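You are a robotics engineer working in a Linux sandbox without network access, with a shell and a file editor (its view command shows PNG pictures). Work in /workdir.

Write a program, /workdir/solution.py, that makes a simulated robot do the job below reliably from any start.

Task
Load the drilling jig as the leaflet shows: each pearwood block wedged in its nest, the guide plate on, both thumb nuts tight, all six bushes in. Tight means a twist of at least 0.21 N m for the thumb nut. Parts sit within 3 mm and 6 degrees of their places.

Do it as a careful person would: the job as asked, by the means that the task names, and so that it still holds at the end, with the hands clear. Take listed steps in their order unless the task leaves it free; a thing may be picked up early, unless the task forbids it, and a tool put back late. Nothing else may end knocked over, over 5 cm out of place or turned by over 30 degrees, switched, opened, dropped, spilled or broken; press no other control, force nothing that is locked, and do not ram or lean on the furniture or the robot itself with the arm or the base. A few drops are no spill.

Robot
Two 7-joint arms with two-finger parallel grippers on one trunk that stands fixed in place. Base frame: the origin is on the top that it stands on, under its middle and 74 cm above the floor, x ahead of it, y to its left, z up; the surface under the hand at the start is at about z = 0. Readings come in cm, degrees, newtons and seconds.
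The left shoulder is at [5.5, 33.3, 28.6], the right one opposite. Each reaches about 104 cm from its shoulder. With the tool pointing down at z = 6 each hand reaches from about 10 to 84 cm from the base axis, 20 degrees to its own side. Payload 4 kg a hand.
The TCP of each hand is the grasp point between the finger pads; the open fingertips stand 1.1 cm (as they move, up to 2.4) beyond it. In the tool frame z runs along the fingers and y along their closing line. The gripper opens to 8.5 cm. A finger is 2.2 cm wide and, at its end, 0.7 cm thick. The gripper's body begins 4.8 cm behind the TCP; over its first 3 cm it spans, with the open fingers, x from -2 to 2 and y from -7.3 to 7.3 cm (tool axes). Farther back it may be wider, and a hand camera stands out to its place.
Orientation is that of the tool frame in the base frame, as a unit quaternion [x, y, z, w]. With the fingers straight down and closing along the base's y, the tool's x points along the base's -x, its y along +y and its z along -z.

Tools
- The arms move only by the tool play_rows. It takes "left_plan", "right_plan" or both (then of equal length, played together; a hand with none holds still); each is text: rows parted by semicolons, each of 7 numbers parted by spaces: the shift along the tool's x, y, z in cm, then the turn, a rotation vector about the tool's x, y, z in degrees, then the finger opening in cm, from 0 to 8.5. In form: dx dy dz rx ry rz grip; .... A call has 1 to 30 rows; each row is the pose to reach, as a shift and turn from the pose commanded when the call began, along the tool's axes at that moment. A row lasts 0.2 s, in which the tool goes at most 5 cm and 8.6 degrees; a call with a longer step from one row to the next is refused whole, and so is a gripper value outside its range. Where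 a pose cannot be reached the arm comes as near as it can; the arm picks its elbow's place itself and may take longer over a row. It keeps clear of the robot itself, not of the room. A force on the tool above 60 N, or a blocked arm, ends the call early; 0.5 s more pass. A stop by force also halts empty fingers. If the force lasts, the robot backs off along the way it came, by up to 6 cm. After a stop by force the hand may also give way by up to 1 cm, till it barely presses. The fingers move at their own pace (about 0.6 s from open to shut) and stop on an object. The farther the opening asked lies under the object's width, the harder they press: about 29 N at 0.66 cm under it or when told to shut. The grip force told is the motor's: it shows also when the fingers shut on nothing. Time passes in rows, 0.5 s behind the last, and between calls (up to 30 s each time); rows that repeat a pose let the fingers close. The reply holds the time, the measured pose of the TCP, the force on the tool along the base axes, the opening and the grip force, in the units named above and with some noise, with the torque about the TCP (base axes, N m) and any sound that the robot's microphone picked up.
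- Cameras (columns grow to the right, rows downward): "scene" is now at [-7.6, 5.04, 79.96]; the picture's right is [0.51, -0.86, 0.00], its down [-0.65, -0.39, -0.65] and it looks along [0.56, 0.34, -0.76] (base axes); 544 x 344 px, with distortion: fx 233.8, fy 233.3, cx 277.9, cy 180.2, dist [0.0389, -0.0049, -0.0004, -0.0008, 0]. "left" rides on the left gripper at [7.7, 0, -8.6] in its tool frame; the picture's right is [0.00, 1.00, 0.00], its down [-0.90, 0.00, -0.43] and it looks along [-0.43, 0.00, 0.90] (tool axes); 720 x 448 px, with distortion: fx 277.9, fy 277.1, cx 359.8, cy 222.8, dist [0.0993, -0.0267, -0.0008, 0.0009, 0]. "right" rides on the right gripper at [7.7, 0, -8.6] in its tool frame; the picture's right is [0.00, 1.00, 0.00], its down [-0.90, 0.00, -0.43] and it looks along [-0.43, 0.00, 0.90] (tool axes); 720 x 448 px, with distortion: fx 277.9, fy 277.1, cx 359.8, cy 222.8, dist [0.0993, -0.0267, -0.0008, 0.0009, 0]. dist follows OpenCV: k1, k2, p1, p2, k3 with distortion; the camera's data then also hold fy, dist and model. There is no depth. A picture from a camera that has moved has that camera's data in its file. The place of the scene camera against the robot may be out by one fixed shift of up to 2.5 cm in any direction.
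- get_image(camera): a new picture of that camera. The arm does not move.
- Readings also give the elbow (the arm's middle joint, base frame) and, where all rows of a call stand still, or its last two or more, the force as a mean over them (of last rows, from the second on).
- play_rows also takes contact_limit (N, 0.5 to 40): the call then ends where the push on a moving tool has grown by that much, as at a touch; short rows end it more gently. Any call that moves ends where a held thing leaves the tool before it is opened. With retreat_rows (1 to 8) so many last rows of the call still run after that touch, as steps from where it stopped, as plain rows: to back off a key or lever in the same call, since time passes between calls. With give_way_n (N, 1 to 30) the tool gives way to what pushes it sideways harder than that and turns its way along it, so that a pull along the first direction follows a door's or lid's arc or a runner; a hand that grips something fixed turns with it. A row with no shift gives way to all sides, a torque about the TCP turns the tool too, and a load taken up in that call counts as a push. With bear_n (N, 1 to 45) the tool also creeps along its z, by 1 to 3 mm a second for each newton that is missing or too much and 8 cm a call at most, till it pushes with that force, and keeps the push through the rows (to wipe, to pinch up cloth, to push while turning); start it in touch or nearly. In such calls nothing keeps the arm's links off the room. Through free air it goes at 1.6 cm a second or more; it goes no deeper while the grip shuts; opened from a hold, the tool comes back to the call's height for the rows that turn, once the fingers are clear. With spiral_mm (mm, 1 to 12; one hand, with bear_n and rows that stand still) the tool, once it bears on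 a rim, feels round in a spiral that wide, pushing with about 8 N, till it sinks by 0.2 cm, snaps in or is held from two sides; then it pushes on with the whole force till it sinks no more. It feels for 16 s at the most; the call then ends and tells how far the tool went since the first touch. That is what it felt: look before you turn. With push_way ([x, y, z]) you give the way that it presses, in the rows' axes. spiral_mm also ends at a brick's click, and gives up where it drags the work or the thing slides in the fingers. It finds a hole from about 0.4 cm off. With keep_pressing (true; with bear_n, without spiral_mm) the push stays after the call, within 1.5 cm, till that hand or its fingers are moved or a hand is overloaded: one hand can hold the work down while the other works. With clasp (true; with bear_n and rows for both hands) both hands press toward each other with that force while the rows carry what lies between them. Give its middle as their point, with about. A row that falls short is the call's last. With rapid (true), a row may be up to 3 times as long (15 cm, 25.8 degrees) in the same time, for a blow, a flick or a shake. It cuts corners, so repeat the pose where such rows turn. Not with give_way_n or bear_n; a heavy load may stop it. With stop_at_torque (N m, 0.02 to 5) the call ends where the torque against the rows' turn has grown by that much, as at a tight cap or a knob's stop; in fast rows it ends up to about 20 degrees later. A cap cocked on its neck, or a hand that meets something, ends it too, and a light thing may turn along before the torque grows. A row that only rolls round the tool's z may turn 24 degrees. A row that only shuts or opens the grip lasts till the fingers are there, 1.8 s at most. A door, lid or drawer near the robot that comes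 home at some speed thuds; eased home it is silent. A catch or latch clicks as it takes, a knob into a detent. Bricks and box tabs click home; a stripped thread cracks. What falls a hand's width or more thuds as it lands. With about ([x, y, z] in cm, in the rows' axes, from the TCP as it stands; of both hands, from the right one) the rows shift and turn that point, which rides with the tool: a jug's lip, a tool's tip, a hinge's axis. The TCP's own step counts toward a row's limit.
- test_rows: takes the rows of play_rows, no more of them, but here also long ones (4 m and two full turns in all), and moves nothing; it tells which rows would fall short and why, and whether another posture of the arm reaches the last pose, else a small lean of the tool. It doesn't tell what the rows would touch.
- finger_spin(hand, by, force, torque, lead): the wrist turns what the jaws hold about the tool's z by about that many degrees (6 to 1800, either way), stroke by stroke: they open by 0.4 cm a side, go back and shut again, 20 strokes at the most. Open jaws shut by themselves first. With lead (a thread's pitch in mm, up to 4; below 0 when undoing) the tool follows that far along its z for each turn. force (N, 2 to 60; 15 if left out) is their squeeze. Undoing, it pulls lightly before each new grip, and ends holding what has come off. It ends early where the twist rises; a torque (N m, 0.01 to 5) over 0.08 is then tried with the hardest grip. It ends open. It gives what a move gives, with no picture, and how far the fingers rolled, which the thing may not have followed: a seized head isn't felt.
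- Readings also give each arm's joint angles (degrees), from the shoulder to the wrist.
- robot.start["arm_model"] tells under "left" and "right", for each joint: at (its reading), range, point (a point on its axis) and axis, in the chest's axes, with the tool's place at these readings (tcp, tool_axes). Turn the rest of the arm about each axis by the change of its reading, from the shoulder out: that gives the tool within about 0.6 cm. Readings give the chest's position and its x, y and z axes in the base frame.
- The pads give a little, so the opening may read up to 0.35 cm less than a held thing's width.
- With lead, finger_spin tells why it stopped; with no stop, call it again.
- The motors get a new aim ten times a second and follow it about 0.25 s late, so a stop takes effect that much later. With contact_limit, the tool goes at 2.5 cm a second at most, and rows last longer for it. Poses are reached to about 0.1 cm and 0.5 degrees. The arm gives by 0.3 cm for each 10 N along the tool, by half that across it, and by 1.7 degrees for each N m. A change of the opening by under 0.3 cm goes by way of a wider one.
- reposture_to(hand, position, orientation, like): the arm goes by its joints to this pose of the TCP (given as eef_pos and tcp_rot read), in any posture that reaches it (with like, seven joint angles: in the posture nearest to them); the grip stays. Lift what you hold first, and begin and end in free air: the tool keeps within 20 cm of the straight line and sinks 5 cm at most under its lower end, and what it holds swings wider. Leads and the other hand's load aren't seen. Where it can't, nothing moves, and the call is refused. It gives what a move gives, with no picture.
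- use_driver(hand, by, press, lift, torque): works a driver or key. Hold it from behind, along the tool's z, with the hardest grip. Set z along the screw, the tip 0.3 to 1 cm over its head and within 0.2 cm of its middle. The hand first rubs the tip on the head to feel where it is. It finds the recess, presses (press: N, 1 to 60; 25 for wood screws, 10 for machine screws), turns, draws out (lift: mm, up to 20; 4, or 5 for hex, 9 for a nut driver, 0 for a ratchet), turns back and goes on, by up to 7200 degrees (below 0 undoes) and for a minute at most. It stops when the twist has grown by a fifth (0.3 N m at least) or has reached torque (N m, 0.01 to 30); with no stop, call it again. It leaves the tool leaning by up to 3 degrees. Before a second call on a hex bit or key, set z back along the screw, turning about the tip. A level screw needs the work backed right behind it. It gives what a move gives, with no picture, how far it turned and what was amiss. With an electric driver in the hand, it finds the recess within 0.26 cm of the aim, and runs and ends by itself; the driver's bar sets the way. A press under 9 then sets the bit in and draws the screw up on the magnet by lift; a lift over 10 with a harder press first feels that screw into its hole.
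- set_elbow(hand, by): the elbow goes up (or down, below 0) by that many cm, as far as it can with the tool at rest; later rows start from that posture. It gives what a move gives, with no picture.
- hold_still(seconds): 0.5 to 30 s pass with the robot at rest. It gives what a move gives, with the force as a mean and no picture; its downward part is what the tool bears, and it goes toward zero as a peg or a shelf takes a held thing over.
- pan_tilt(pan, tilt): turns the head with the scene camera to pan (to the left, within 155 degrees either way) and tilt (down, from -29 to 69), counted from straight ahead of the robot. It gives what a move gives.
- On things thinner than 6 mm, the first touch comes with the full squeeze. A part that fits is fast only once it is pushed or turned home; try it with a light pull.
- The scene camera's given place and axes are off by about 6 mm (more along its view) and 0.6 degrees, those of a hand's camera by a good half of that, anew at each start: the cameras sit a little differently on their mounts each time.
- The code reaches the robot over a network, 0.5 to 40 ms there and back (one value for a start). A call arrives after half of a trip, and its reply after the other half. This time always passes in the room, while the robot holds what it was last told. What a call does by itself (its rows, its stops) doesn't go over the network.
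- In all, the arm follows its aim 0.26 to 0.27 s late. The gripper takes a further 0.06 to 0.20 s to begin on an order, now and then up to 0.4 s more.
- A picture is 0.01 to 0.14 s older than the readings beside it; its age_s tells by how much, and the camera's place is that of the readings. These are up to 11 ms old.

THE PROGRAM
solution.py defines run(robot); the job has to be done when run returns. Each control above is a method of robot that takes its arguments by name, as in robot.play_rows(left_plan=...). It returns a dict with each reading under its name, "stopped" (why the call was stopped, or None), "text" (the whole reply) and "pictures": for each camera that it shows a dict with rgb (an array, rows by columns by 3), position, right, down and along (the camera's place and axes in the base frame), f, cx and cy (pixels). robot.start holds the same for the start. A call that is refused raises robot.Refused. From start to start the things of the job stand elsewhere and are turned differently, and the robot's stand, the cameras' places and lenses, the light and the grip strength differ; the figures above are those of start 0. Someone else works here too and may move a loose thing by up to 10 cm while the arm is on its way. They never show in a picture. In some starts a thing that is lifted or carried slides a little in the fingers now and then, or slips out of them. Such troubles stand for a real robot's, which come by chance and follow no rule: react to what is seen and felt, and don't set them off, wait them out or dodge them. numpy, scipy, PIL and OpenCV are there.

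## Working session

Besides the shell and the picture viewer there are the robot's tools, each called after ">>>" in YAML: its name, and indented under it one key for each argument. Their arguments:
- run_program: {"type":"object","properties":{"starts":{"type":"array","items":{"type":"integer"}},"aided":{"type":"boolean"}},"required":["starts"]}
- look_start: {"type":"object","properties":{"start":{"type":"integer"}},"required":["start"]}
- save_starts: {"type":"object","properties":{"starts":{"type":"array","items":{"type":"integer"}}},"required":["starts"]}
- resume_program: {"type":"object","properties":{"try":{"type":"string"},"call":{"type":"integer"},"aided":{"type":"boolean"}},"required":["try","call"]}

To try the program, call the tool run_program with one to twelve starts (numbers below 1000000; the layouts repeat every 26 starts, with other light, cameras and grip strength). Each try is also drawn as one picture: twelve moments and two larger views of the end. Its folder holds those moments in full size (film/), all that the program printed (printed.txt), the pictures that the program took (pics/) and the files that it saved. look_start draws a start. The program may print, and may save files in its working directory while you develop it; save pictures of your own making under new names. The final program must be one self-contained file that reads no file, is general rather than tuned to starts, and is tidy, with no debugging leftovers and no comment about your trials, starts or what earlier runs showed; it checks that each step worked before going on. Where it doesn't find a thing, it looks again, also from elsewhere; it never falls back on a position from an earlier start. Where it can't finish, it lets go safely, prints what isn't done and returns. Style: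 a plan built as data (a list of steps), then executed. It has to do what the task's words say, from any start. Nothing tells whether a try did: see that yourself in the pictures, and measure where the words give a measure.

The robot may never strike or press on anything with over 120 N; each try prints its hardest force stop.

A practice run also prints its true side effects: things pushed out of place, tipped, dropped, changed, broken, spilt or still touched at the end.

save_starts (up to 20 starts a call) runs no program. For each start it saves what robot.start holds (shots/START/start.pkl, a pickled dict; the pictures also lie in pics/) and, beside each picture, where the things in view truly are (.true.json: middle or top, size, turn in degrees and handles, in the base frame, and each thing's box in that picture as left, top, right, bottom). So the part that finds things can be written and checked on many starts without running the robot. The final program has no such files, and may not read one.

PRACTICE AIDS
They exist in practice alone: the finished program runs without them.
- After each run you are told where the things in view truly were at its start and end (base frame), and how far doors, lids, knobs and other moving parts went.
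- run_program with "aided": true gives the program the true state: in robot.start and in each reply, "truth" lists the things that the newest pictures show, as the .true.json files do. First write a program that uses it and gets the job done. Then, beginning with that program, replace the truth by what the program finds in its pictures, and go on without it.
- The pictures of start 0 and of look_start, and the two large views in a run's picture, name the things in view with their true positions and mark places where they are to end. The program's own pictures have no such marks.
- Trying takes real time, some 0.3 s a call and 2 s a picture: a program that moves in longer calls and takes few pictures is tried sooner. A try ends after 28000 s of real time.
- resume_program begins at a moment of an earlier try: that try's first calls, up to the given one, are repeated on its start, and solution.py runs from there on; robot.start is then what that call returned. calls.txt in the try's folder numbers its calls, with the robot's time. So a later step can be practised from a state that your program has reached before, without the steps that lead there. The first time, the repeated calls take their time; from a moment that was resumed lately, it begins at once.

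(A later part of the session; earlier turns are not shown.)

```bash
cd /workdir; cat src/g_grasp.py src/h_hand.py
```

```text
# ---------------------------------------------------------------- choosing a grip

PAD_HALF, PAD_LENGTH = 0.95, 3.5    # the part of a finger's pad that can be counted on
RELEASE = 0.4                       # how far the fingers open to let go


@dataclass
class Targets:
    """Poses in which a part may be put down, and how the hand may stand there."""
    poses: np.ndarray
    costs: np.ndarray
    lean: float = 62
    gap: float = 0.12
    off_axis: float = np.inf
    across: tuple = (0, 0, 0)    # the direction along which the fingers had best close, as long as that is worth


@dataclass
class Grip:
    held: np.ndarray     # the part's pose in the tool's frame
    width: float
    opening: float       # on the way down to the part
    target: np.ndarray   # where the part is to go


def square_up(part):
    """Spins a round part about its axis so that its x lies level."""
    z = part.T[:3, 2]
    x = unit(np.cross(EZ, z) if abs(z[2]) < 0.998 else np.cross(EY, z))
    part.T = pose(np.c_[x, np.cross(z, x), z], part.at)


def gripping_faces(part):
    """For each direction in which the fingers can close on a part: its width, the points that a pad may meet
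    and the length or area that each of them stands for. All in the part's frame."""
    if part.kind in ROUND:
        _, _, z, radius, half = part.shape.rods[0]
        line = np.outer(z + half * np.arange(-0.95, 1, 0.1), EZ)
        return [(turn(EZ, yaw)[:, 0], 2 * radius, line, half / 10) for yaw in range(0, 180, 15)]
    middle, half = part.shape.boxes[0].reshape(2, 3)
    faces = []
    for k in {'block': (0, 1, 2), 'wedge': (0, 1), 'plate': (0,)}[part.kind]:
        steps = [[0] if n == k else np.arange(0.06 - min(h, 4), min(h, 4), 0.125) for n, h in enumerate(half)]
        faces.append((np.eye(3)[k], 2 * half[k], middle + np.stack(np.meshgrid(*steps), -1).reshape(-1, 3), 0.125 ** 2))
    return faces


def hand_poses(part):
    """The poses in which the hand can hold a part as it lies, their merits and the widths between the pads."""
    R_part, poses, merits, widths = part.T[:3, :3], [], [], []
    for axis, width, contact, share in gripping_faces(part):
        closing = R_part @ axis
        if abs(closing[2]) > (0.15 if part.kind in ROUND else 0.4):
            continue
        down = unit(closing * closing[2] - EZ)
        own = R_part @ (EZ if axis[2] == 0 else EX)
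        aligned = wrap(np.degrees(np.arctan2(np.cross(down, own) @ closing, down @ own)), 10)
        for sign, tilt in itertools.product((1, -1), aligned + np.arange(-60, 61, 10)):
            z = turn(closing, tilt) @ down
            R = np.c_[np.cross(sign * closing, z), sign * closing, z]
            across, _, along = (contact @ R_part.T @ R).T
            offset, depth = (a.reshape(-1, 1) for a in np.meshgrid(np.arange(-1.8, 1.81, 0.3),
                                                                   along.min() + np.arange(0.5, 3, 0.15)))
            covered = (np.abs(across - offset) < PAD_HALF) & (along < depth - 0.1) & (along > depth - PAD_LENGTH)
            count = covered.sum(1)
            hold = count * share / 1.1 if part.kind in ROUND else np.sqrt(count * share) / 1.4
            centre = covered @ np.c_[across, along] / np.maximum(count, 1)[:, None]
            overhang = np.abs(centre @ (R[:, ::2].T @ np.cross(closing, EZ)))
            merit = (np.minimum(hold, 1) - 0.2 * np.abs(centre[:, 0] - offset[:, 0]) - 0.02 * (depth[:, 0] - along.min())
                     - (0.3 if part.kind == 'plate' else 0.05) * overhang)
            keep = hold > 0.45
            hands = np.tile(pose(R), (keep.sum(), 1, 1))
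            hands[:, :3, 3] = part.at + offset[keep] * R[:, 0] + (depth[keep] - fingertip(width)) * z
            poses.append(hands), merits.append(merit[keep]), widths.append(np.full(keep.sum(), width))
    if not poses:
        return np.zeros((0, 4, 4)), np.zeros(0), np.zeros(0)
    return np.concatenate(poses), np.concatenate(merits), np.concatenate(widths)


def tightness(room):
    """What it costs when the fingers have only so much room."""
    return np.where(room < 0, np.inf, np.interp(room, (0, 0.1, 0.2, 0.3, 0.5), (1.0, 0.55, 0.25, 0.12, 0)))


def way_in(terrain, hand, width):
    """The opening with which the hand best comes down round a part, and the room that it then has on either side."""
    best = (-1, width)
    for slack in (0.6, 0.35, 0.2):
        if slack > best[0]:
            best = max(best, (min(slack, terrain.room(hand, [width + 2 * slack], 0.12)), width + 2 * slack))
    return min(best[0], terrain.room(hand, [width], 0.12)), best[1]


def best_target(arm, terrain, held, width, targets, beat=-np.inf):
    """The target that suits the hand best with the part held so: its merit (at most zero) and its pose."""
    hands = targets.poses @ inverse(held)
    fine = (lean_of(hands) < targets.lean) & (np.abs(hands[:, 2, 1]) < 0.1) & (abs(held[0, 3]) < targets.off_axis)
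    hands, poses, best = hands[fine], targets.poses[fine], None
    merits = arm.comfort(hands) - targets.costs[fine]
    merits += np.abs(hands[:, :3, 1] @ targets.across) - np.linalg.norm(targets.across)
    for k in np.argsort(-merits):
        if merits[k] <= beat:
            break
        merit = merits[k] - 0.5 * tightness(terrain.room(hands[k], [width, width + RELEASE / 2], targets.gap))
        if merit > beat:
            beat, best = merit + 0.02, poses[k]
    return beat, best


def choose_grip(arm, terrain, part, targets, least_room):
    """The best way to take a part from where it lies to one of the targets, or None."""
    if part.kind in ROUND:
        square_up(part)
    hands, merits, widths = hand_poses(part)
    merits = merits + arm.comfort(hands)
    ups = np.unique(targets.poses[:, 2, :3].round(3), axis=0) @ part.T[:3, :3].T
    lean = np.degrees(np.arccos(np.clip(-hands[:, :3, 2] @ ups.T, -1, 1)))
    lean = np.where(np.abs(hands[:, :3, 1] @ ups.T) < 0.1, lean, 180).min(1, initial=180)
    keep = np.isfinite(merits) & (lean < targets.lean)
    hands, merits, widths, lean = hands[keep], merits[keep], widths[keep], lean[keep]
    room = terrain.tip_room(hands, widths)
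    bounds = np.where(room >= least_room, merits - lean_cost(lean) - tightness(room), -np.inf)
    beat, best, outcomes = -np.inf, None, {}
    for k in np.argsort(-bounds):
        if bounds[k] <= beat + 0.04:
            break
        held = inverse(hands[k]) @ part.T
        key = ((held[:3, 2:] if part.kind in ROUND else held).round(2) + 0.0).tobytes()
        if merits[k] + outcomes.get(key, 0) <= beat:
            continue
        room, opening = way_in(terrain, hands[k], widths[k])
        merit = merits[k] - tightness(room)
        if room >= least_room and merit + outcomes.get(key, 0) > beat:
            outcomes[key], target = best_target(arm, terrain, held, widths[k], targets, beat - merit)
            if target is not None:
                beat, best = merit + outcomes[key], Grip(held, widths[k], opening, target)
    return best


def resting_targets(part, spots, ups):
    """The part set on the bench with one of these directions up; where the fingers are in the way, just above it."""
    poses, costs = [], []
    for up in ups:
        R = swing(up, EZ)
        z = part.shape.depth(R)
        stands = part.kind != 'block' and up[2] > 0.9
        for (n, spot), yaw, fall in itertools.product(enumerate(spots), range(0, 360, 30), [0] if stands else [0, 0.3, 0.6]):
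            poses.append(pose(turn(EZ, yaw) @ R, spot + (z + fall) * EZ))
            costs.append(0.05 * n + 0.6 * fall)
    return Targets(np.array(poses), np.array(costs))


# ---------------------------------------------------------------- looking, gripping and carrying

# Poses from which the hand's camera covers the bench: the TCP's bearing and distance from the arm's foot,
# its height, the hand's lean and its roll.
SURVEY = (
    (84, 62, 19, 18, 0), (66, 62, 17, 18, 0), (50, 60, 19, 18, 0), (40, 44, 18, 15, 0), (62, 42, 17, 12, 0),
    (85, 42, 17, 12, 0), (95, 22, 17, -10, 0), (65, 24, 17, 0, 0), (38, 26, 17, 5, 0), (12, 26, 17, 5, 0),
    (-16, 26, 17, 5, 0), (-45, 22, 17, -8, 0), (-55, 18, 17, -20, -80), (-10, 18, 17, -20, -80), (35, 18, 17, -20, -80),
    (70, 18, 17, -20, 80), (20, 18, 17, -20, 80), (-35, 18, 17, -20, 80), (-35, 38, 17, 15, 0), (-18, 46, 19, 22, 0),
    (0, 40, 18, 15, 0), (20, 42, 18, 15, 0),
)
SEEN = 0.25     # the score from which on a part counts as seen
HOVER = 1.5     # how far above its way in a part is held for a last look


class Hand:
    """The arm at work on the bench."""

    def __init__(self, robot):
        self.arm = Arm(robot, 'left')
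        self.bench = Bench(self.arm.foot)
        self.load = self.grip = None

    def body(self, opening):
        """The points of the hand and of what it holds."""
        skins = [hand_skin(round(opening, 1)), hand_skin(round(self.arm.opening, 1))]
        return np.vstack(skins + ([carry(self.grip.held, self.load.shape.skin)] if self.load else []))

    def route(self, A, B, terrain, body):
        """A way from above A to above B that passes over everything."""
        return terrain.above(self.arm.arc(A, B), body)

    def go(self, path, **options):
        stop = self.arm.play(path, **options)
        self.check_hold()
        distance, turned = apart(self.arm.T, path[-1])
        if stop or distance > 0.7 or turned > 3:
            self.arm.shunned.append(path[-1])
            raise Mishap(stop or 'the arm fell short')

    def travel(self, T, opening=None):
        """Goes straight up, across and straight down to T."""
        arm = self.arm
        path = self.route(arm.T, T, self.bench.terrain(self.load), self.body(opening or arm.opening))
        if path[0][2, 3] > arm.T[2, 3] + 0.3:
            self.go(between(arm.T, path[0], 2.5))
        arm.grip = opening or arm.grip
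        self.go(path[1:])
        if path[-1][2, 3] > T[2, 3] + 0.05:
            self.go(between(arm.T, T, 0.5), contact_limit=8)

    def rise(self):
        terrain = self.bench.terrain(self.load)
        lift = terrain.safe_height(self.arm.T, self.body(self.arm.opening)) - self.arm.T[2, 3]
        if lift > 0:
            self.arm.move(raised(self.arm.T, lift), 1.5)

    def relax(self):
        """Lifts the empty hand clear, unwinds its wrist and lets the elbow rise."""
        arm = self.arm
        self.rise()
        if abs(arm.joints[6]) > 120 or abs(arm.polar(arm.T)[5]) > ROLL_RANGE:
            turns = [arm.T @ pose(turn(EZ, -roll)) for roll in np.linspace(0, arm.joints[6], 22)]
            arm.play(self.bench.terrain().above(turns, self.body(arm.opening)))
        if abs(arm.joints[2]) > 30:
            arm.call('set_elbow', hand=arm.side, by=25)

    # -- looking

    def survey_views(self):
        arm, views = self.arm, []
        for outward, reach, z, lean, roll in SURVEY:
            T = pose(tool_axes(outward, lean, roll), arm.foot + reach * turn(EZ, outward)[:, 0] + z * EZ)
            self.travel(raised(T, max(self.bench.terrain().safe_height(T, hand_skin(8.5)) - z, 0)), 8.5)
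            views.append(arm.look())
        return views

    def viewpoints(self, at, distance, terrain, others, twist):
        """Poses round a place from which the camera sees it, each with its merit and the camera's direction."""
        outward, found = bearing(at - self.arm.foot), []
        probes = at + np.array([(0.8, 0, 0.3), (-0.8, 0, 0.3), (0, 0.8, 0.3), (0, -0.8, 0.3), (0, 0, 0.8)])
        near = [thing for thing in others if thing.distance(at[None])[0] < 12]
        for roll in np.arange(-130, 131, 20) + twist:
            turns = [tool_axes(outward, lean, roll) for lean in (0, 8, -8, 16, -16, -24, -32, -40)]
            poses = np.array([pose(R, at - distance * R[:, 2]) for R in turns])
            for T in poses[np.isfinite(self.arm.comfort(poses))][:1]:
                lift = max(terrain.safe_height(T, hand_skin(8.5)) - T[2, 3], 0)
                eye = carry(raised(T, lift), MOUNT[:3, 3])
                hidden = np.mean(sum(thing.hides(probes, eye, 0) for thing in near) > 0)
                merit = self.arm.comfort(raised(T, lift)[None])[0] - 0.06 * lift - hidden
                found.append((merit, unit(eye - at), raised(T, lift)))
        return [entry for entry in found if np.isfinite(entry[0])]

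    def look_at(self, at, count=2, distance=6.5, but=None, twist=0):
        """Pictures of a place from as many sides."""
        def worth(group):
            spread = min((angle(a[1], b[1]) for a, b in itertools.combinations(group, 2)), default=0)
            return np.mean([entry[0] for entry in group]) + min(spread, 50) / 60
        terrain, views = self.bench.terrain(), []
        options = self.viewpoints(at, distance, terrain, self.bench.things(but), twist)
        group = max(itertools.combinations(options, min(count, len(options))), key=worth) if options else ()
        poses = [entry[2] for entry in group]
        if poses and self.arm.polar(self.arm.T)[5] > 0:
            poses.reverse()
        for T in poses:
            if self.arm.reaches(self.route(self.arm.T, T, terrain, self.body(8.5))):
                self.travel(T, 8.5)
                views.append(self.arm.look())
        if not views:
            raise Mishap('a place cannot be looked at')
        return views

    def inspect(self, part):
        """Takes a close look at a loose part and corrects its pose; returns the pictures, or none if it is not there."""
        others, twist = self.bench.things(part), (0, 7, -7)[part.tries % 3]
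        if part.kind == 'plate':
            views = [view for y in (-8, 8) for view in self.look_at(carry(part.T, y * EY), 2, 8, part, twist)]
            seen = Thing('plate', part.T)
            fit(seen, views, others, (8, 5, 3, 2, 1.5, 1.5))
        else:
            views = self.look_at(part.at, 2, but=part, twist=twist)
            seen = identify(part.kind, part.at, views, others, thorough=True)
            if seen is None or seen.score < 1.6 * SEEN or np.linalg.norm(seen.at - part.at) > 0.8:
                at = seen.at if seen and seen.score > 0.6 * SEEN else part.at
                views += self.look_at(at, 3, but=part, twist=twist + 10)
                seen = identify(part.kind, at, views, others, thorough=True)
        if seen is None or seen.score < SEEN:
            return []
        part.T, part.score = seen.T, seen.score
        return views

    def search(self, kind, near):
        """Looks for a part that is missing: round the place where it was last, and then all over the bench."""
        bench = self.bench
        for whole in ([True] if near is None else [False, True]):
            if whole:
                views, low, high = self.survey_views(), BENCH_LOW, BENCH_HIGH
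            else:
                span = 28 if kind == 'plate' else 15
                views, low, high = self.look_at(near * (1, 1, 0), 5, 15), near - span, near + span
            overview = Overview(views, low, high, [kind] if kind in KIT else [])
            if kind == 'plate':
                guesses = bench.find_plate(overview)
            else:
                guesses = bench.find_parts(kind, overview.spots(np.arange(1.2, 8.5, 0.8), 40)[kind], views, 4)
            for guess in guesses:
                if self.inspect(guess) and all(part.distance(guess.at[None])[0] > 0 for part in bench.parts):
                    bench.parts.append(guess)
                    return guess
                bench.refuted.append(guess.at)
        raise Mishap(f'a {kind} is nowhere to be seen')

    def replace(self, part):
        """Drops a part that is not where it was thought to be from what is known, and looks for it."""
        self.bench.parts.remove(part)
        found = self.search(part.kind, part.at)
        found.tries = part.tries + 1
        return found

    # -- gripping

    def holding(self):
        return -0.5 < self.arm.opening - self.grip.width < 0.3

    def check_hold(self):
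        if self.load:
            self.load.T = self.arm.T @ self.grip.held
            if not self.holding():
                raise Mishap(f'the {self.load.kind} is not between the fingers as it should be')

    def plan_grip(self, part, targets, least_room, terrain):
        """The best grip that the arm can really reach, on the way from the part to one of the targets."""
        for _ in range(6):
            grip = choose_grip(self.arm, terrain, part, targets, least_room)
            if grip is None:
                break
            body = hand_skin(round(grip.opening, 1))
            pick, put = part.T @ inverse(grip.held), grip.target @ inverse(grip.held)
            there = self.route(self.arm.T, pick, terrain, body) + [pick]
            if self.arm.reaches(there) and self.arm.reaches(there + self.route(pick, put, terrain, body) + [put]):
                return grip
        return None

    def pick_up(self, part, grip, views):
        arm, others = self.arm, in_the_way(part.at, views, self.bench.things(part))
        pick = part.T @ inverse(grip.held)
        clear = part.skin()[:, 2].max() - carry(pick, hand_skin(round(grip.opening, 1)))[:, 2].min()
        self.travel(raised(pick, clear + 2), grip.opening)
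        view, seen = arm.look(), Thing(part.kind, part.T)
        fit(seen, views + [view], others, (2, 1.5))
        alone = Thing(part.kind, seen.T)
        if fit(alone, [view], others, (2,), FIXED) < 0.6 * SEEN and alone.seen > 25:
            raise Mishap(f'the {part.kind} has moved')
        part.T = shifted(part.T, (seen.at - part.at) * (1, 1, 0))
        pick = part.T @ inverse(grip.held)
        arm.settle(raised(pick, clear + 0.4), 0.08)
        self.go(between(arm.T, pick, 0.3), contact_limit=4)
        arm.settle(pick)
        grip.held = shifted(grip.held, (inverse(arm.T) @ part.T - grip.held)[:3, 3] * (1, 0, 1))
        arm.set_grip(0)
        self.load, self.grip = part, grip
        self.check_hold()
        self.go(between(arm.T, raised(arm.T, 2.5), 0.5), contact_limit=10)

    def look_at_load(self):
        """Finds how the part lies between the fingers."""
        self.grip.held = held_pose(self.load.kind, self.grip.held, self.arm.look())
        self.check_hold()

    def hold_over(self, target, height):
        """Brings the part to that height over the target; returns the hand's pose at the target itself."""
        self.travel(raised(target @ inverse(self.grip.held), height + HOVER))
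        self.look_at_load()
        return target @ inverse(self.grip.held)

    def let_go(self, by=RELEASE):
        self.load.T = self.arm.T @ self.grip.held
        self.load = None
        self.arm.set_grip(self.arm.opening + by)
        self.arm.move(raised(self.arm.T, 2), 0.5)
        self.rise()

    def set_down(self, target):
        hand = self.hold_over(target, 0)
        self.arm.settle(raised(hand, 0.6), 0.15)
        self.arm.move(raised(hand, -0.15), 0.15, contact_limit=2.5)
        self.check_hold()
        if self.arm.T[2, 3] > hand[2, 3] + 1:
            self.bench.refuted.append(target[:3, 3])
            raise Mishap('something is in the way on the bench')
        self.let_go(1.0)

    def put_aside(self):
        """Sets what the hand holds on a free place, the right way up if that can be done."""
        part, terrain = self.load, self.bench.terrain(self.load)
        self.rise()
        self.look_at_load()
        spots = self.bench.free_spots(part)
        for ups in ([EZ], RESTS[part.kind]):
            _, target = best_target(self.arm, terrain, self.grip.held, self.grip.width, resting_targets(part, spots, ups))
            if target is not None:
                return self.set_down(target)
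        depth = part.shape.depth(part.T[:3, :3])
        return self.set_down(pose(part.T[:3, :3], spots[0] + depth * EZ))
```

```bash
cd /workdir; cat src/i_job.py patch.py; cat lg.py t13.py
```

```text
# ---------------------------------------------------------------- the job

ATTEMPTS = 10
NUT_LEAD, NUT_TORQUE = 1.25, 0.3
THREAD = 0.7    # how far above its place a nut takes the thread
PLAY = 0.35     # blocks and wedges come down this far short of what they are to lie against
GIVE = 0.03     # how far the arm gives for each newton


@dataclass(eq=False)
class Place:
    """Where a part belongs, in the jig's frame, and how it gets there."""
    name: str
    kind: str
    at: tuple
    turns: list          # the ways it may be turned there
    way_in: float        # how far above its place it first meets the jig
    lean: float          # how far the hand may lean as it puts the part in
    fit_in: callable
    against: 'Place' = None

    def poses(self, jig):
        return np.array([jig.T @ pose(R, self.at) for R in self.turns])

    def targets(self, jig):
        return Targets(self.poses(jig), np.zeros(len(self.turns)), self.lean, 0.25,
                       off_axis=0.1 if self.kind == 'nut' else np.inf, across=jig.T[:3, 1] * 0.3 * (self.kind == 'block'))

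    def ups(self):
        return list(np.unique(np.round([R[2] for R in self.turns]) + 0.0, axis=0))

    def holds(self, part, jig):
        poses = self.poses(jig)
        square = angle(part.T[:3, 2], EZ) < 10 if self.kind in ROUND else min(apart(part.T, T)[1] for T in poses) < 5
        return square and np.linalg.norm(part.at - poses[0][:3, 3]) < 0.24


class Job(Hand):
    def __init__(self, robot):
        super().__init__(robot)
        self.robot = robot

    def park_other_hand(self):
        other = Arm(self.robot, 'right')
        other.move(pose(other.T[:3, :3], other.foot + (26, 0, 35)))

    def survey(self):
        self.attempt('the survey', lambda _: self.survey_once() or True, 3)

    def survey_once(self):
        bench, views = self.bench, self.survey_views()
        self.arm.camera.bench = np.median(np.vstack([view.rgb[20:240:8, 20:700:8].reshape(-1, 3) for view in views]), 0)
        bench.find_jig(views)
        bench.take_stock(views)
        close = [view for y in (9, 0, -9) for view in self.look_at(carry(bench.jig.T, (-1, y, 4)), 3, but=bench.jig)]
        fit(bench.jig, close + views[::3], bench.parts, (4, 3, 2, 1.5, 1.5, 1.5), ON_BENCH, calibrate=True)
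        for view in views:
            view.update()
        bench.fixtures, bench.parts = [bench.foot, bench.jig], []
        bench.take_stock(views + close[1::3])

    def attempt(self, name, action, attempts=ATTEMPTS):
        """Repeats an action until it tells that it is done, and puts things in order after each mishap."""
        again = False
        for n in range(attempts):
            if n % 3 == 0:
                self.arm.shunned.clear()
            try:
                self.empty_hand()
                self.relax()
                if action(again):
                    return
                again = False
            except Mishap as mishap:
                print(f'{name}: {mishap}')
                again = True
        raise Mishap(f'{name} would not go')

    def empty_hand(self):
        if self.load and self.holding():
            self.put_aside()
        elif self.load and self.arm.opening < 0.3:
            part, self.load = self.load, None
            self.rise()
            self.replace(part)
        elif self.load:
            self.let_go(1.0)

    def examine(self, part):
        """The part as it really lies, and close pictures of it."""
        part.tries += 1
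        views = self.inspect(part)
        if not views:
            part = self.replace(part)
            views = self.inspect(part)
        if not views:
            raise Mishap(f'the {part.kind} cannot be made out')
        return part, views

    def options(self, part, ups, place):
        """Where a part may go, from the best to the worst: its place, the bench with the right side up,
        the bench half way there, and the bench as it lies."""
        now, spots = part.T[2, :3], self.bench.free_spots(part)
        rests = RESTS[part.kind][:2] + RESTS[part.kind][2::3] if part.kind in ROUND else RESTS[part.kind]
        way = [min(angle(rest, up) for up in ups) for rest in [now] + rests]
        groups = [ups, [rest for rest, left in zip(rests, way[1:]) if 0 < left < way[0] - 30],
                  [rest for rest in rests if angle(rest, now) < 50]]
        options = [resting_targets(part, spots, group) for group in groups if group]
        return ([place.targets(self.bench.jig)] if place else []) + options

    def first_grip(self, part, options, least_room, terrain):
        for targets in options:
            grip = self.plan_grip(part, targets, least_room, terrain)
            if grip:
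                return grip
        return None

    def take(self, part, views, ups, place=None):
        """Picks the part up, or else clears a neighbour out of its way; tells whether it is now held for its place."""
        bench, options = self.bench, self.options(part, ups, place)
        terrain = bench.terrain(part)
        for least_room in (0.2, 0.1, 0):
            grip = self.first_grip(part, options, least_room, terrain)
            if grip:
                self.pick_up(part, grip, views)
                if place and place.holds(Thing(part.kind, grip.target), bench.jig):
                    return True
                self.set_down(grip.target)
                return False
            for other in self.neighbours(part):
                aside = resting_targets(other, bench.free_spots(other), RESTS[other.kind][:1] + [other.T[2, :3]])
                if (any(choose_grip(self.arm, bench.terrain(part, other), part, targets, least_room) for targets in options)
                        and choose_grip(self.arm, bench.terrain(other), other, aside, least_room)):
                    self.take(*self.examine(other), [EZ] if other.kind != 'block' else [other.T[2, :3]])
                    return False
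        raise Mishap(f'there is no room for the fingers round the {part.kind}')

    def neighbours(self, part):
        others = [other for other in self.bench.loose() if other is not part and other.kind != 'plate']
        gaps = [part.distance(other.skin()).min() for other in others]
        return [others[k] for k in np.argsort(gaps)[:3] if gaps[k] < 8]

    def clear_jig(self, places):
        """Moves the parts aside that lie in the way of the work, or that it would shut in."""
        bench = self.bench
        loaded = [Thing(place.kind, place.poses(bench.jig)[0]) for place in places]

        def clear_one(_):
            for part in bench.loose():
                if part.kind != 'plate' and bench.jig.distance(part.skin()).min() < 4:
                    ups = [part.T[2, :3]] if part.kind == 'block' else [EZ]
                    terrain = bench.terrain(part, *bench.loose('plate'), also=loaded)
                    if not any(choose_grip(self.arm, terrain, part, targets, 0.3) for targets in self.options(part, ups, None)):
                        self.take(*self.examine(part), ups)
                        return False
            return True
        try:
            self.attempt('clearing the jig', clear_one)
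        except Mishap as mishap:
            print(mishap)

    def install(self, place):
        def once(again):
            if again and place.against:
                self.confirm(place.against)
            parts = self.bench.loose(place.kind) or [self.search(place.kind, None)]
            part = min(parts, key=lambda part: min(angle(part.T[2, :3], up) for up in place.ups())
                       - 20 * (part.tries % 4 > 0) + 200 * (part.tries // 4))
            part, views = self.examine(part)
            if place.holds(part, self.bench.jig):
                part.place = place
                return True
            if not self.take(part, views, place.ups(), place):
                return False
            place.fit_in(self, self.bring_to(place), place)
            part.place, part.T = place, self.grip.target
            return self.sits(part)
        self.attempt(place.name, once)

    def bring_to(self, place):
        """Holds the part just above its way in; returns the hand's pose for the part in its place."""
        hand = self.hold_over(self.grip.target, place.way_in)
        room = self.bench.terrain(self.load).room(hand, [self.grip.width], -0.1)
        if lean_of(hand) > place.lean + 2 or room < 0:
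            raise Mishap(f'the {place.kind} has slid in the fingers')
        return hand

    def sink(self, hand, start, degrees=0.4):
        """Lowers the part from that height until it meets something; returns how high the hand then stands."""
        self.arm.settle(raised(hand, start), degrees=degrees)
        self.arm.move(raised(hand, -0.3), 0.25, contact_limit=3)
        self.check_hold()
        return self.arm.T[2, 3] - hand[2, 3]

    def lower(self, hand, start, degrees=0.4):
        """Lowers the part into its place, and feels for the way where it catches."""
        if self.sink(hand, start, degrees) > 0.35:
            self.arm.press(6, spiral_mm=3)
            self.check_hold()
        if self.arm.T[2, 3] > hand[2, 3] + 0.7:
            raise Mishap(f'it stands {self.arm.T[2, 3] - hand[2, 3]:.1f} cm too high')

    def push_home(self, force):
        self.arm.press(force)
        self.check_hold()
        self.arm.move(raised(self.arm.T, GIVE * force - 0.06), 0.3)
        self.let_go()

    def seat_block(self, hand, place):
        far = self.bench.jig.T[:3, 0]
        self.lower(shifted(hand, -PLAY * far), place.way_in + 0.4)
        self.arm.move(shifted(self.arm.T, (PLAY + 0.5) * far + 0.04 * EZ), 0.1, contact_limit=12)
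        self.push_home(6)

    def drive_wedge(self, hand, place):
        """The wedge comes down beside the block, closes up to it, and is driven in along its face."""
        arm, far = self.arm, self.bench.jig.T[:3, 0]
        beside = shifted(hand, -PLAY * far)
        arm.settle(raised(beside, place.way_in + 0.4), 0.08)
        self.go(between(arm.T, raised(beside, NEST_DEPTH + 0.5), 0.3), contact_limit=3)
        self.lower(hand, NEST_DEPTH + 0.4)
        arm.move(shifted(arm.T, 0.6 * far + 0.04 * EZ), 0.1, contact_limit=4)
        self.push_home(22)

    def lay_plate(self, hand, place):
        self.lower(hand, place.way_in + 0.4, degrees=0.2)
        self.push_home(10)

    def push_bush(self, hand, place):
        self.lower(hand, place.way_in + 0.4)
        self.push_home(12)

    def tighten_nut(self, hand, place):
        arm = self.arm
        if self.sink(hand, place.way_in + 0.4) > THREAD + 0.12:
            arm.press(6, spiral_mm=3)
        else:
            arm.press(5)
        self.check_hold()
        part, self.load = self.load, None
        for _ in range(8):
            tight = arm.spin(720, NUT_LEAD, NUT_TORQUE)
            part.T = self.grip.target
            arm.settle(pose(arm.T[:3, :3], hand[:3, 3]), 0.1, 1)
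            if tight:
                break
        tight = tight and arm.spin(60, NUT_LEAD, NUT_TORQUE)
        self.relax()
        if not tight:
            raise Mishap('the nut does not come tight')

    def shows_in_place(self, part, views):
        others = in_the_way(part.at, views, self.bench.things(part))
        seen = refit(part, views, others)
        return seen.score > SEEN and part.place.holds(seen, self.bench.jig)

    def sits(self, part):
        """Looks whether a part is in its place; if it is not, it counts as loose again."""
        aims = [carry(part.T, y * EY) for y in (-9, 9)] if part.kind == 'plate' else [part.at + 0.5 * EZ]
        views = []
        for twist in (0, 10):
            views += [view for at in aims for view in self.look_at(at, 2, but=part, twist=twist)]
            if self.shows_in_place(part, views):
                return True
        print(f'{part.place.name} is not in its place')
        part.place = None
        return False

    def confirm(self, place, views=()):
        """Puts a part right that has been disturbed since it went in."""
        parts = [part for part in self.bench.parts if part.place is place]
        if not any(self.shows_in_place(part, best_views(part.at, views, [])) or self.sits(part) for part in parts):
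            self.install(place)

    def check(self, places):
        def once(_):
            views = [view for y in (9, 0, -9) for view in self.look_at(carry(self.bench.jig.T, (-1.5, y, 6.5)), 2)]
            for place in places:
                self.confirm(place, views)
            return True
        self.attempt('the check', once, 2)

    def finish(self):
        try:
            self.empty_hand()
        except Mishap as mishap:
            print(f'Letting go: {mishap}')
        self.arm.move(raised(self.arm.T, max(25 - self.arm.T[2, 3], 0)))


def build_plan():
    """The leaflet's steps in their order, each as its name, an action and the action's arguments."""
    cube = Rotation.create_group('O').as_matrix()
    spins = [turn(EZ, yaw) for yaw in range(0, 360, 15)]
    plate_top = SHOULDER_Z + 1
    blocks, wedges = [], []
    for n, (y, half_width, floor) in enumerate(NESTS, 1):
        on_edge = half_width < 2
        turns = [R for R in cube if abs(R[1 if on_edge else 2, 2]) > 0.5]
        at = (POCKET_X[1] - 2.25, y, floor + (2.25 if on_edge else 1.3))
        blocks.append(Place(f'block {n}', 'block', at, turns, NEST_DEPTH, 26, Job.seat_block))
        at = (POCKET_X[0] + 0.525, y, floor + 2)
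        wedges.append(Place(f'wedge {n}', 'wedge', at, spins[::12], BLOCK_TOP - floor, 42, Job.drive_wedge, blocks[-1]))
    plate = Place('guide plate', 'plate', (0, 0, plate_top - 0.5), [R for R in cube if abs(R[0, 0] * R[1, 1]) > 0.5],
                  STUD_TOP - SHOULDER_Z, 26, Job.lay_plate)
    nuts = [Place(f'thumb nut {n}', 'nut', (0, y, plate_top + 0.75), spins, STUD_TOP - plate_top, 3, Job.tighten_nut)
            for n, y in enumerate((STUD_Y, -STUD_Y), 1)]
    bushes = [Place(f'{kind} {n}', kind, (0, y, plate_top + 0.1), spins, 1.0, 12, Job.push_bush)
              for kind, holes in (('small bush', SMALL_HOLES), ('large bush', LARGE_HOLES)) for n, y in enumerate(holes, 1)]
    return [('parking the right hand', Job.park_other_hand),
            ('survey', Job.survey),
            ('clearing the jig', Job.clear_jig, blocks + wedges + [plate] + nuts),
            *((place.name, Job.install, place) for place in blocks + wedges),
            ('checking the nests', Job.check, blocks + wedges),
            *((place.name, Job.install, place) for place in [plate] + nuts + bushes),
            ('last check', Job.check, bushes)]


def run(robot):
    job, plan = Job(robot), build_plan()
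    for n, (name, action, *arguments) in enumerate(plan):
        try:
            action(job, *arguments)
        except Mishap as mishap:
            print(f'Stopped: {mishap}. Not done: ' + ', '.join(step[0] for step in plan[n:]))
            break
    else:
        print('The jig is loaded.')
    job.finish()


# ======== development logging ========
import pickle, time, traceback
KIND={'pearwood block':'block','locking wedge':'wedge','small drill bush':'small bush','large drill bush':'large bush','thumb nut':'nut','guide plate':'plate'}
class Rec:
    def __init__(s,robot): s.r=robot;s.start=robot.start;s.Refused=robot.Refused;s.log=[];s.n=0;s.truth=[];s.clock=0;s.pics=0
    def __getattr__(s,name):
        def call(**kw):
            rep=getattr(s.r,name)(**kw);s.n+=1
            s.clock=rep.get('clock',s.clock)
            if rep.get('truth') is not None and name=='get_image': s.truth=rep['truth']
            if name=='get_image': s.pics+=1
            s.log.append((name,kw,{k:({c:{a:b for a,b in p.items() if a!='rgb'} for c,p in v.items()} if k=='pictures' else v) for k,v in rep.items()}))
            return rep
        return call
REC=None;LOG=[];T0=time.time()
def log(*a): LOG.append('c%d p%d t%.0f r%.0f '%(REC.n,REC.pics,REC.clock,time.time()-T0)+' '.join(str(x) for x in a))
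def r2(v,n=2): return np.round(v,n).tolist()
def vs(kind,T):
    l=[t for t in REC.truth if KIND.get(t['name'])==kind]
    if not l: return ''
    t=min(l,key=lambda t:np.linalg.norm(T[:3,3]-t['centre']))
    return 'err %s tilt %.0f/%d'%(r2(T[:3,3]-t['centre']),angle(T[:3,2],EZ),t['tilt'])
def wrap_(cls,name,after,before=None):
    f=getattr(cls,name) if isinstance(cls,type) else cls[name]
    def g(*a,**k):
        if before: before(*a,**k)
        try: out=f(*a,**k)
        except Mishap as m:
            log('  !',name,str(m)[:150]);raise
        if after: after(out,*a,**k)
        return out
    if isinstance(cls,type): setattr(cls,name,g)
    else: cls[name]=g
G=globals()
wrap_(Job,'survey',lambda o,s:[log('mount',r2(s.arm.camera.error[:3]),r2(np.degrees(s.arm.camera.error[3:])),'jig',r2(s.bench.jig.at),r2(bearing(s.bench.jig.T[:2,0])))]+[log(' ',t.kind,r2(t.at,1),'t%.0f'%angle(t.T[:3,2],EZ),r2(t.score)) for t in s.bench.things()[1:]])
wrap_(Job,'install',None,lambda s,p:log('==',p.name))
wrap_(Hand,'inspect',lambda o,s,p:log('inspect',p.kind,len(o),r2(p.at),r2(p.score),vs(p.kind,p.T)))
wrap_(Hand,'search',lambda o,s,k,n:log('found',r2(o.at)),lambda s,k,n:log('search',k,n))
wrap_(Hand,'pick_up',lambda o,s,p,g,v:log('picked',s.arm.opening),lambda s,p,g,v:log('grip',p.kind,'lean %.0f>%.0f'%(lean_of(p.T@inverse(g.held)),lean_of(g.target@inverse(g.held))),'w',r2(g.width),r2(g.opening),'held',r2(g.held[:3,3]),'to',r2(g.target[:3,3],1)))
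_lal=Hand.look_at_load
def lal(s):
    h=s.grip.held;_lal(s)
    log('load',r2((s.grip.held-h)[:3,3]),r2(rotvec(s.grip.held[:3,:3]@h[:3,:3].T),1),vs(s.load.kind,s.load.T))
    HELDS.append((REC.pics,s.load.kind,h,s.arm.opening,s.arm.camera.error.copy(),s.arm.camera.bench))
Hand.look_at_load=lal;HELDS=[]
wrap_(Arm,'press',lambda o,s,f,**k:(k or s.reply['stopped']) and log('  press',f,k,r2(s.T[:3,3]),s.reply['left_contact_force'],(s.reply['stopped'] or '')[27:90],[l for l in s.reply['text'].split('\n') if 'hear' in l]))
wrap_(Arm,'spin',lambda o,s,*a:log('  spin',o,r2(s.T[:3,3]),s.reply.get('fingers rolled'),[l for l in s.reply['text'].split('\n') if 'stop' in l or 'sound' in l or 'hear' in l]))
wrap_(Arm,'reaches',lambda o,s,p:o or log('  unreachable',r2(p[-1][:3,3],1),r2(s.polar(p[-1]),0),REC.log[-1][2]['text'][:200]))
def pull(s,f):
    if PULL and s.load.kind not in ('block','plate') and s.load.kind not in PULLED:
        PULLED.append(s.load.kind)
        a=s.arm;a.press(42);a.move(raised(a.T,1.1),.3);z=a.T[2,3];out=[]
        for i in range(5):
            a.move(raised(a.T,.12));out.append((r2(a.T[2,3]-z),a.reply['left_contact_force'][2]))
            if out[-1][1]<-4:break
        log('  pull',out)
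PULL=True;PULLED=[]
wrap_(Job,'push_home',None,pull)
wrap_(Job,'sink',lambda o,s,h,*a,**k:log('sink',r2((s.arm.T-h)[:3,3])))
wrap_(Hand,'let_go',None,lambda s,*a:log('let go',r2((s.arm.T@s.grip.held-s.grip.target)[:3,3])))
wrap_(Arm,'call',lambda o,s,c,**k:c=='set_elbow' and log('  elbow',s.joints))
wrap_(Job,'check',None,lambda s,p:log('== check'))
wrap_(Place,'holds',lambda o,s,p,j:p.seen and np.linalg.norm(p.at-s.poses(j)[0][:3,3])<1.5 and log('sits',s.name,o,r2(p.score),p.seen,r2(p.at-s.poses(j)[0][:3,3]),'t%.0f'%(angle(p.T[:3,2],EZ) if p.kind in ROUND else min(apart(p.T,T)[1] for T in s.poses(j))),vs(p.kind,p.T)))
wrap_(Hand,'put_aside',None,lambda s:log('put aside'))
wrap_(Hand,'go',None)
wrap_(Job,'attempt',None)
_run=run
def run(robot):
    global REC
    REC=Rec(robot)
    try: _run(REC)
    except Exception: print(traceback.format_exc()[-900:])
    finally:
        open('log.txt','w').write('\n'.join(LOG)+'\n');pickle.dump((REC.log,HELDS,{k:v for k,v in robot.start.items() if k!='pictures'}),open('rec.pkl','wb'))
        print('calls',REC.n,'pics',REC.pics,'clock %.0f real %.0f'%(REC.clock,time.time()-T0))
import sys,re
run=sys.argv[1];a=sys.argv[2] if len(sys.argv)>2 else '';b=sys.argv[3] if len(sys.argv)>3 else None;n=int(sys.argv[4]) if len(sys.argv)>4 else 60
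on=False;out=[]
for l in open(f'/workdir/runs/{run}/log.txt'):
    if on and b and re.search(b,l): break
    if re.search(a,l): on=True
    if not on or re.search(r'load \[-?0.0, -?0.0, -?0.0\] \[-?0.0, -?0.0|picked|elbow|pull',l): continue
    m=re.search(r'sits .* False .*? \[(.*?)\]',l)
    if m and max(abs(float(x)) for x in m.group(1).split(','))>1.5: continue
    l=re.sub(r' t\d+ r\d+','',l.rstrip(),count=1).replace(', ',',').replace("stopped in row","row").replace('(left hand): the force on the tool changed by as much as was asked','contact').replace("{'spiral_mm': 3}",'spiral').replace('; the commanded pose now lies on the row\'s line','')
    out.append(l[:150])
print('\n'.join(out[:n]))
from dev import *
L,H,S=pickle.load(open(sys.argv[1]+'/rec.pkl','rb'))
a,b=int(sys.argv[2]),int(sys.argv[3])
for i,(n,kw,r) in enumerate(L):
    if a<=i+1<=b:
        if n=='test_rows': print(i+1,r['text'][:420])
        elif 'left_eef_pos' in r: print(i+1,n,r['left_eef_pos'],r['left_joint angles'],r['left_elbow'],(r['stopped'] or '')[:60])
```

```bash
cd /workdir; python3 lg.py 013_start3 '== small bush 1' '' 110 2>/dev/null | head -5; python3 lg.py 013_start3 '== small bush 1' 'ZZZZ' 130
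```

```text
c909 p160 == small bush 1
c914 p161   unreachable [48.7,26.7,16.0] [-8.0,43.0,16.0,0.0,0.0,-63.0] left hand would fall short: row 15,16,17,18,19,20,21,22,23,24 (row 15: joint 5
c921 p162   ! go the arm fell short
c921 p162   ! inspect the arm fell short
c928 p163   unreachable [48.7,26.7,16.0] [-8.0,43.0,16.0,0.0,0.0,103.0] left hand would fall short: row 20,21,22,23,24 (row 20: joint 6,7 at its end (
c909 p160 == small bush 1
c914 p161   unreachable [48.7,26.7,16.0] [-8.0,43.0,16.0,0.0,0.0,-63.0] left hand would fall short: row 15,16,17,18,19,20,21,22,23,24 (row 15: joint 5
c921 p162   ! go the arm fell short
c921 p162   ! inspect the arm fell short
c928 p163   unreachable [48.7,26.7,16.0] [-8.0,43.0,16.0,0.0,0.0,103.0] left hand would fall short: row 20,21,22,23,24 (row 20: joint 6,7 at its end (
c939 p165   unreachable [48.7,26.5,16.0] [-9.0,43.0,16.0,0.0,0.0,113.0] left hand would fall short: row 13,14,15,16,17,18,19 (row 13: joint 6,7 at its
c939 p165 inspect small bush 3 [48.71,26.68,1.1] 0.49 err [-0.09,-0.02,0.0] tilt 0/0
c941 p165 grip small bush lean 0>0 w 1.6 2.8 held [-0.0,-0.0,2.69] to [33.7,50.4,7.1]
c958 p167 sink [0.03,-0.0,-0.18]
c967 p167 let go [0.13,0.02,-0.46]
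c977 p169 sits small bush 1 True 0.69 88 [0.06,0.04,-0.08] t1 err [-0.04,0.03,0.07] tilt 1/0
c977 p169 == small bush 2
c988 p171 inspect small bush 2 [25.0,27.01,1.21] 0.53 err [-0.1,-0.09,0.11] tilt 3/0
c990 p171 grip small bush lean 11>10 w 1.6 2.8 held [0.9,-0.0,2.68] to [33.7,47.9,7.1]
c1006 p173 sink [0.08,-0.02,0.85]
c1007 p173   press 6 spiral [33.54,47.61,10.02] [-0.2,-0.7,1.3] ): it sank and bears again,or is held from two sides; the comm []
c1009 p173 let go [0.1,0.02,-0.01]
c1018 p175 sits small bush 2 True 0.73 90 [0.07,0.04,-0.08] t1 err [-0.03,-0.07,0.07] tilt 1/0
c1018 p175 == small bush 3
c1024 p176   unreachable [41.5,19.8,7.6] [-20.0,38.0,8.0,0.0,0.0,77.0] left hand would fall short: row 22 (row 22: joint 6,7 at its end (1 is at the s
c1024 p176 inspect small bush 1 [41.51,19.86,1.1] 0.48 err [-0.09,-0.04,-0.0] tilt 0/0
c1026 p176 grip small bush lean 0>0 w 1.6 2.8 held [0.0,0.0,2.69] to [33.7,44.0,7.1]
c1041 p178 sink [0.03,0.05,-0.14]
c1043 p178 let go [0.05,0.03,-0.14]
c1052 p180 sits small bush 3 True 0.78 90 [0.1,0.04,-0.13] t1 err [-0.1,-0.07,0.02] tilt 1/0
c1052 p180 == small bush 4
c1059 p181   unreachable [39.7,41.4,10.9] [14.0,35.0,11.0,0.0,0.0,137.0] left hand would fall short: row 17,18,19,20,21,22,23,24 (row 17: joint 6,7 at
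c1059 p181 inspect small bush 1 [39.68,41.39,1.1] 0.48 err [-0.12,-0.01,-0.0] tilt 0/0
c1061 p181 grip small bush lean 0>0 w 1.6 2.8 held [-0.0,0.0,2.69] to [33.7,41.5,7.2]
c1077 p183 sink [0.08,0.04,-0.14]
c1079 p183 let go [0.08,0.05,-0.14]
c1088 p185 sits small bush 4 True 0.75 90 [0.09,-0.01,-0.1] t0 err [-0.0,-0.12,0.05] tilt 0/0
c1088 p185 == large bush 1
c1094 p186   unreachable [14.3,18.3,7.9] [-61.0,25.0,8.0,0.0,16.0,117.0] left hand would fall short: row 14,15,16,17,18,19,20,21,22 (row 14: the arm w
c1094 p186 inspect large bush 1 [13.39,19.93,1.16] 0.43 err [-0.11,0.03,0.06] tilt 25/0
c1096 p186 grip large bush lean 25>0 w 3.0 4.2 held [0.0,0.0,2.61] to [33.7,54.4,7.1]
c1111 p188 load [0.0,0.0,0.33] [-0.0,-7.9,-0.0] err [-0.27,-0.13,-0.43] tilt 8/25
c1116 p188 sink [-0.02,-0.02,0.34]
c1125 p188 let go [0.03,0.05,-0.51]
c1134 p190 sits large bush 1 False 0.45 210 [-0.19,-0.18,0.23] t13 err [-0.19,-0.04,-0.22] tilt 13/24
c1140 p192 sits large bush 1 False 0.41 417 [-0.17,-0.22,0.17] t11 err [-0.18,-0.08,-0.28] tilt 11/24
c1149 p194   unreachable [33.6,54.3,14.2] [38.0,35.0,14.0,0.0,0.0,113.0] left hand would fall short: row 4,5,6,7,8,9 (row 4: joint 6,7 at its end (1 i
c1155 p196 inspect large bush 0 [33.7,54.44,7.15] 0.43 err [-0.0,0.14,-0.45] tilt 0/24
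c1155 p196 search large bush [33.69553427 54.43938438  7.14998669]
c1168 p200   unreachable [33.7,54.4,15.0] [38.0,35.0,15.0,0.0,0.0,130.0] left hand would fall short: row 3,4,5,6,7,8,9,10 (row 3: joint 6,7 at its end
c1169 p200   unreachable [36.6,60.3,11.2] [42.0,41.0,11.0,0.0,0.0,70.0] left hand would fall short: row 4 (row 4: joint 6,7 at its end (1 is at the sh
c1183 p204 inspect large bush 0 [36.59,60.28,2.16] 0.25 err [2.89,5.98,-5.44] tilt 94/22
c1190 p206   unreachable [36.7,57.8,13.0] [39.0,35.0,13.0,0.0,-8.0,140.0] left hand would fall short: row 5,6,7,8,9,10,11,12,13,14 (row 5: joint 6,7 a
c1196 p208 inspect large bush 0 [36.8,58.43,5.55] 0.17 err [3.1,4.13,-2.05] tilt 94/22
c1201 p209   unreachable [29.6,61.2,11.2] [50.0,37.0,11.0,0.0,0.0,90.0] left hand would fall short: row 23,24 (row 23: joint 6,7 at its end (1 is at t
c1209 p211   unreachable [30.2,60.6,11.2] [49.0,37.0,11.0,0.0,0.0,120.0] left hand would fall short: row 13,14,15,16,17,18,19 (row 13: joint 6,7 at it
c1209 p211 inspect large bush 0 [29.59,61.2,1.5] 0.15 err [-4.11,6.9,-6.1] tilt 90/22
c1222 p215   unreachable [36.0,52.6,13.7] [33.0,31.0,14.0,-0.0,-8.0,140.0] left hand would fall short: row 8,9,10,11,12,13,14,15,16 (row 8: joint 6,7 
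c1222 p215 inspect large bush 0 [37.19,53.55,6.06] 0.13 err [3.49,-0.75,-1.54] tilt 90/22
c1271 p238   unreachable [35.6,61.8,11.2] [44.0,41.0,11.0,0.0,0.0,90.0] left hand would fall short: row 22,23,24 (row 22: joint 6,7 at its end (1 is a
c1282 p241 inspect large bush 0 [35.59,61.82,1.15] 0.16 err [1.89,7.52,-6.45] tilt 90/22
c1295 p245   unreachable [36.7,57.0,13.9] [38.0,39.0,14.0,0.0,0.0,120.0] left hand would fall short: row 13,14,15,16,17,18,19 (row 13: joint 6,7 at it
c1295 p245 inspect large bush 0 [36.64,56.48,7.41] 0.13 err [2.94,2.18,-0.19] tilt 90/22
c1295 p245   ! search a large bush is nowhere to be seen
c1297 p245   unreachable [41.2,51.0,11.2] [27.0,40.0,11.0,0.0,0.0,137.0] left hand would fall short: row 12,13,14,15,16,17,18,19,20,21 (row 12: joint 
c1301 p246 inspect large bush 1 [41.13,50.95,1.1] 0.46 err [-0.17,-0.05,0.0] tilt 0/0
c1303 p246 grip large bush lean 0>0 w 3.0 4.2 held [0.0,0.0,2.61] to [33.7,54.4,7.1]
c1313 p247   ! go row 3 contact,as far along as th
c1313 p247 put aside
c1320 p249 let go [-6.63,15.09,-6.02]
c1332 p251 inspect large bush 2 [27.0,69.46,1.1] 0.51 err [-0.1,-0.04,0.0] tilt 0/0
c1334 p251 grip large bush lean 0>0 w 3.0 4.2 held [0.0,0.0,2.61] to [33.7,54.4,7.1]
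c1348 p252   ! go row 4 contact,as far along as th
c1348 p252 put aside
c1355 p254 let go [-6.76,15.13,-6.07]
c1364 p255   unreachable [26.9,69.6,7.6] [60.0,42.0,8.0,0.0,0.0,70.0] left hand would fall short: row 21 (row 21: joint 7 at its end (1 is at the shou
c1364 p255 inspect large bush 1 [26.87,69.64,1.1] 0.45 err [-0.13,0.04,-0.0] tilt 0/0
c1366 p255 grip large bush lean 0>0 w 3.0 4.2 held [0.0,-0.0,2.61] to [33.7,54.4,7.1]
c1386 p257 sink [0.1,0.05,1.32]
c1387 p257   press 6 spiral [34.07,54.62,10.99] [-0.5,0.6,7.8]  []
c1387 p257 put aside
c1395 p259 let go [-6.65,15.02,-6.21]
c1407 p261 inspect large bush 2 [26.92,69.33,1.2] 0.5 err [-0.08,-0.07,0.1] tilt 3/0
c1409 p261 grip large bush lean 3>0 w 3.0 4.2 held [0.0,0.0,2.61] to [33.7,54.4,7.1]
c1428 p263 sink [-0.09,0.06,0.85]
c1429 p263   press 6 spiral [33.95,54.52,10.61] [0.2,1.1,6.3]  []
c1429 p263 put aside
c1437 p265 let go [-6.62,15.07,-6.01]
c1450 p267 inspect large bush 2 [27.1,69.58,1.1] 0.5 err [-0.1,-0.02,0.0] tilt 0/0
c1452 p267 grip large bush lean 0>0 w 3.0 4.2 held [0.0,0.0,2.61] to [33.7,54.4,7.1]
c1472 p269 sink [0.04,-0.06,0.7]
c1473 p269   press 6 spiral [34.02,54.49,10.46] [-0.2,1.9,5.4]  []
c1473 p269 put aside
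c1481 p271 let go [-6.75,15.09,-6.29]
c1487 p271   unreachable [26.9,69.5,7.8] [60.0,42.0,8.0,0.0,0.0,70.0] left hand would fall short: row 11 (row 11: joint 6,7 at its end (1 is at the sh
c1491 p272 inspect large bush 1 [26.85,69.69,1.1] 0.47 err [-0.15,-0.01,-0.0] tilt 0/0
c1493 p272 grip large bush lean 0>0 w 3.0 4.2 held [0.0,0.0,2.61] to [33.7,54.4,7.1]
c1511 p274 sink [0.02,0.1,1.36]
c1512 p274   press 6 spiral [33.7,54.79,11.1] [-1.2,1.5,4.1]  []
c1512 p274 put aside
c1520 p276 let go [-6.79,15.01,-6.2]
c1531 p278 inspect large bush 2 [26.85,69.31,1.1] 0.46 err [-0.05,-0.09,0.0] tilt 0/0
c1533 p278 grip large bush lean 0>0 w 3.0 4.2 held [0.0,-0.0,2.61] to [33.7,54.4,7.1]
c1553 p280 sink [0.09,0.09,0.69]
c1554 p280   press 6 spiral [33.83,54.85,10.47] [-2.0,-1.1,5.7]  []
c1556 p280 let go [0.15,0.42,0.67]
c1565 p282 sits large bush 1 True 0.53 220 [0.1,0.02,0.15] t2 err [-0.1,-0.04,0.3] tilt 2/0
c1565 p282 == large bush 2
c1566 p282 search large bush None
c1629 p309 inspect large bush 0 [36.44,53.16,2.3] 0.28 err [2.54,-1.34,-4.7] tilt 90/0
c1647 p314 inspect large bush 0 [34.97,30.11,2.3] 0.23 err [1.07,-24.39,-4.7] tilt 90/0
c1660 p318   unreachable [32.9,61.6,14.3] [47.0,35.0,14.0,0.0,-8.0,140.0] left hand would fall short: row 7,8,9,10,11,12,13,14,15,16 (row 7: joint 6,7
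c1660 p318 inspect large bush 0 [33.53,62.21,7.85] 0.21 err [-0.17,7.61,-1.45] tilt 93/52
c1661 p318   unreachable [35.9,61.7,11.2] [44.0,41.0,11.0,0.0,0.0,90.0] left hand would fall short: row 6,7,8,9 (row 6: joint 6,7 at its end (1 is at 
c1672 p321   unreachable [36.2,61.4,11.2] [43.0,41.0,11.0,0.0,0.0,120.0] left hand would fall short: row 12,13,14,15,16,17,18,19 (row 12: joint 6,7 at
c1672 p321 inspect large bush 0 [35.94,61.74,1.12] 0.16 err [2.04,7.24,-5.88] tilt 82/0
c1672 p321   ! search a large bush is nowhere to be seen
c1674 p321 search large bush None
c1736 p348 inspect large bush 0 [35.0,30.06,2.29] 0.19 err [1.1,-24.44,-4.71] tilt 90/0
c1743 p350   unreachable [31.0,56.8,11.3] [44.0,30.0,11.0,0.0,-8.0,140.0] left hand would fall short: row 3,4,5,6,7,8,9,10,11,12 (row 3: joint 6,7 at 
c1749 p352 inspect large bush 0 [31.55,56.93,3.03] 0.16 err [-2.25,2.43,-3.97] tilt 82/0
c1756 p354   unreachable [33.4,29.1,12.3] [-8.0,23.0,12.0,0.0,-8.0,140.0] left hand would fall short: row 12,13,14,15,16,17 (row 12: joint 6,7 at its 
c1762 p356 inspect large bush 0 [33.98,29.52,4.87] 0.16 err [8.98,-20.68,3.77] tilt 90/180
c1766 p357   unreachable [35.9,61.8,11.2] [44.0,42.0,11.0,0.0,0.0,70.0] left hand would fall short: row 24 (row 24: joint 6,7 at its end (1 is at the 
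c1777 p360 inspect large bush 0 [35.91,61.8,1.14] 0.15 err [2.11,7.3,-5.86] tilt 90/0
c1777 p360   ! search a large bush is nowhere to be seen
c1779 p360 search large bush None
c1824 p382   unreachable [25.0,50.2,11.5] [42.0,26.0,12.0,0.0,0.0,110.0] left hand would fall short: row 17,18,19 (row 17: joint 6,7 at its end (1 is 
c1836 p385   unreachable [25.1,50.2,9.8] [42.0,26.0,10.0,0.0,0.0,120.0] left hand would fall short: row 17,18,19 (row 17: joint 6,7 at its end (1 is a
c1836 p385 inspect large bush 3 [24.99,50.19,1.1] 0.4 err [-0.01,-0.01,-0.0] tilt 180/180
c1836 p385 found [24.99,50.19,1.1]
c1837 p385   unreachable [25.0,50.2,9.8] [42.0,26.0,10.0,0.0,0.0,137.0] left hand would fall short: row 16,17,18,19,20,21 (row 16: joint 6,7 at its en
c1849 p388   unreachable [25.0,50.2,9.8] [42.0,26.0,10.0,0.0,0.0,107.0] left hand would fall short: row 16 (row 16: joint 6,7 at its end (1 is at the 
c1849 p388 inspect large bush 3 [24.97,50.2,1.1] 0.4 err [-0.03,0.0,-0.0] tilt 180/180
c1851 p388 grip large bush lean 60>30 w 3.0 4.2 held [-0.3,0.0,1.88] to [26.5,69.5,1.5]
```

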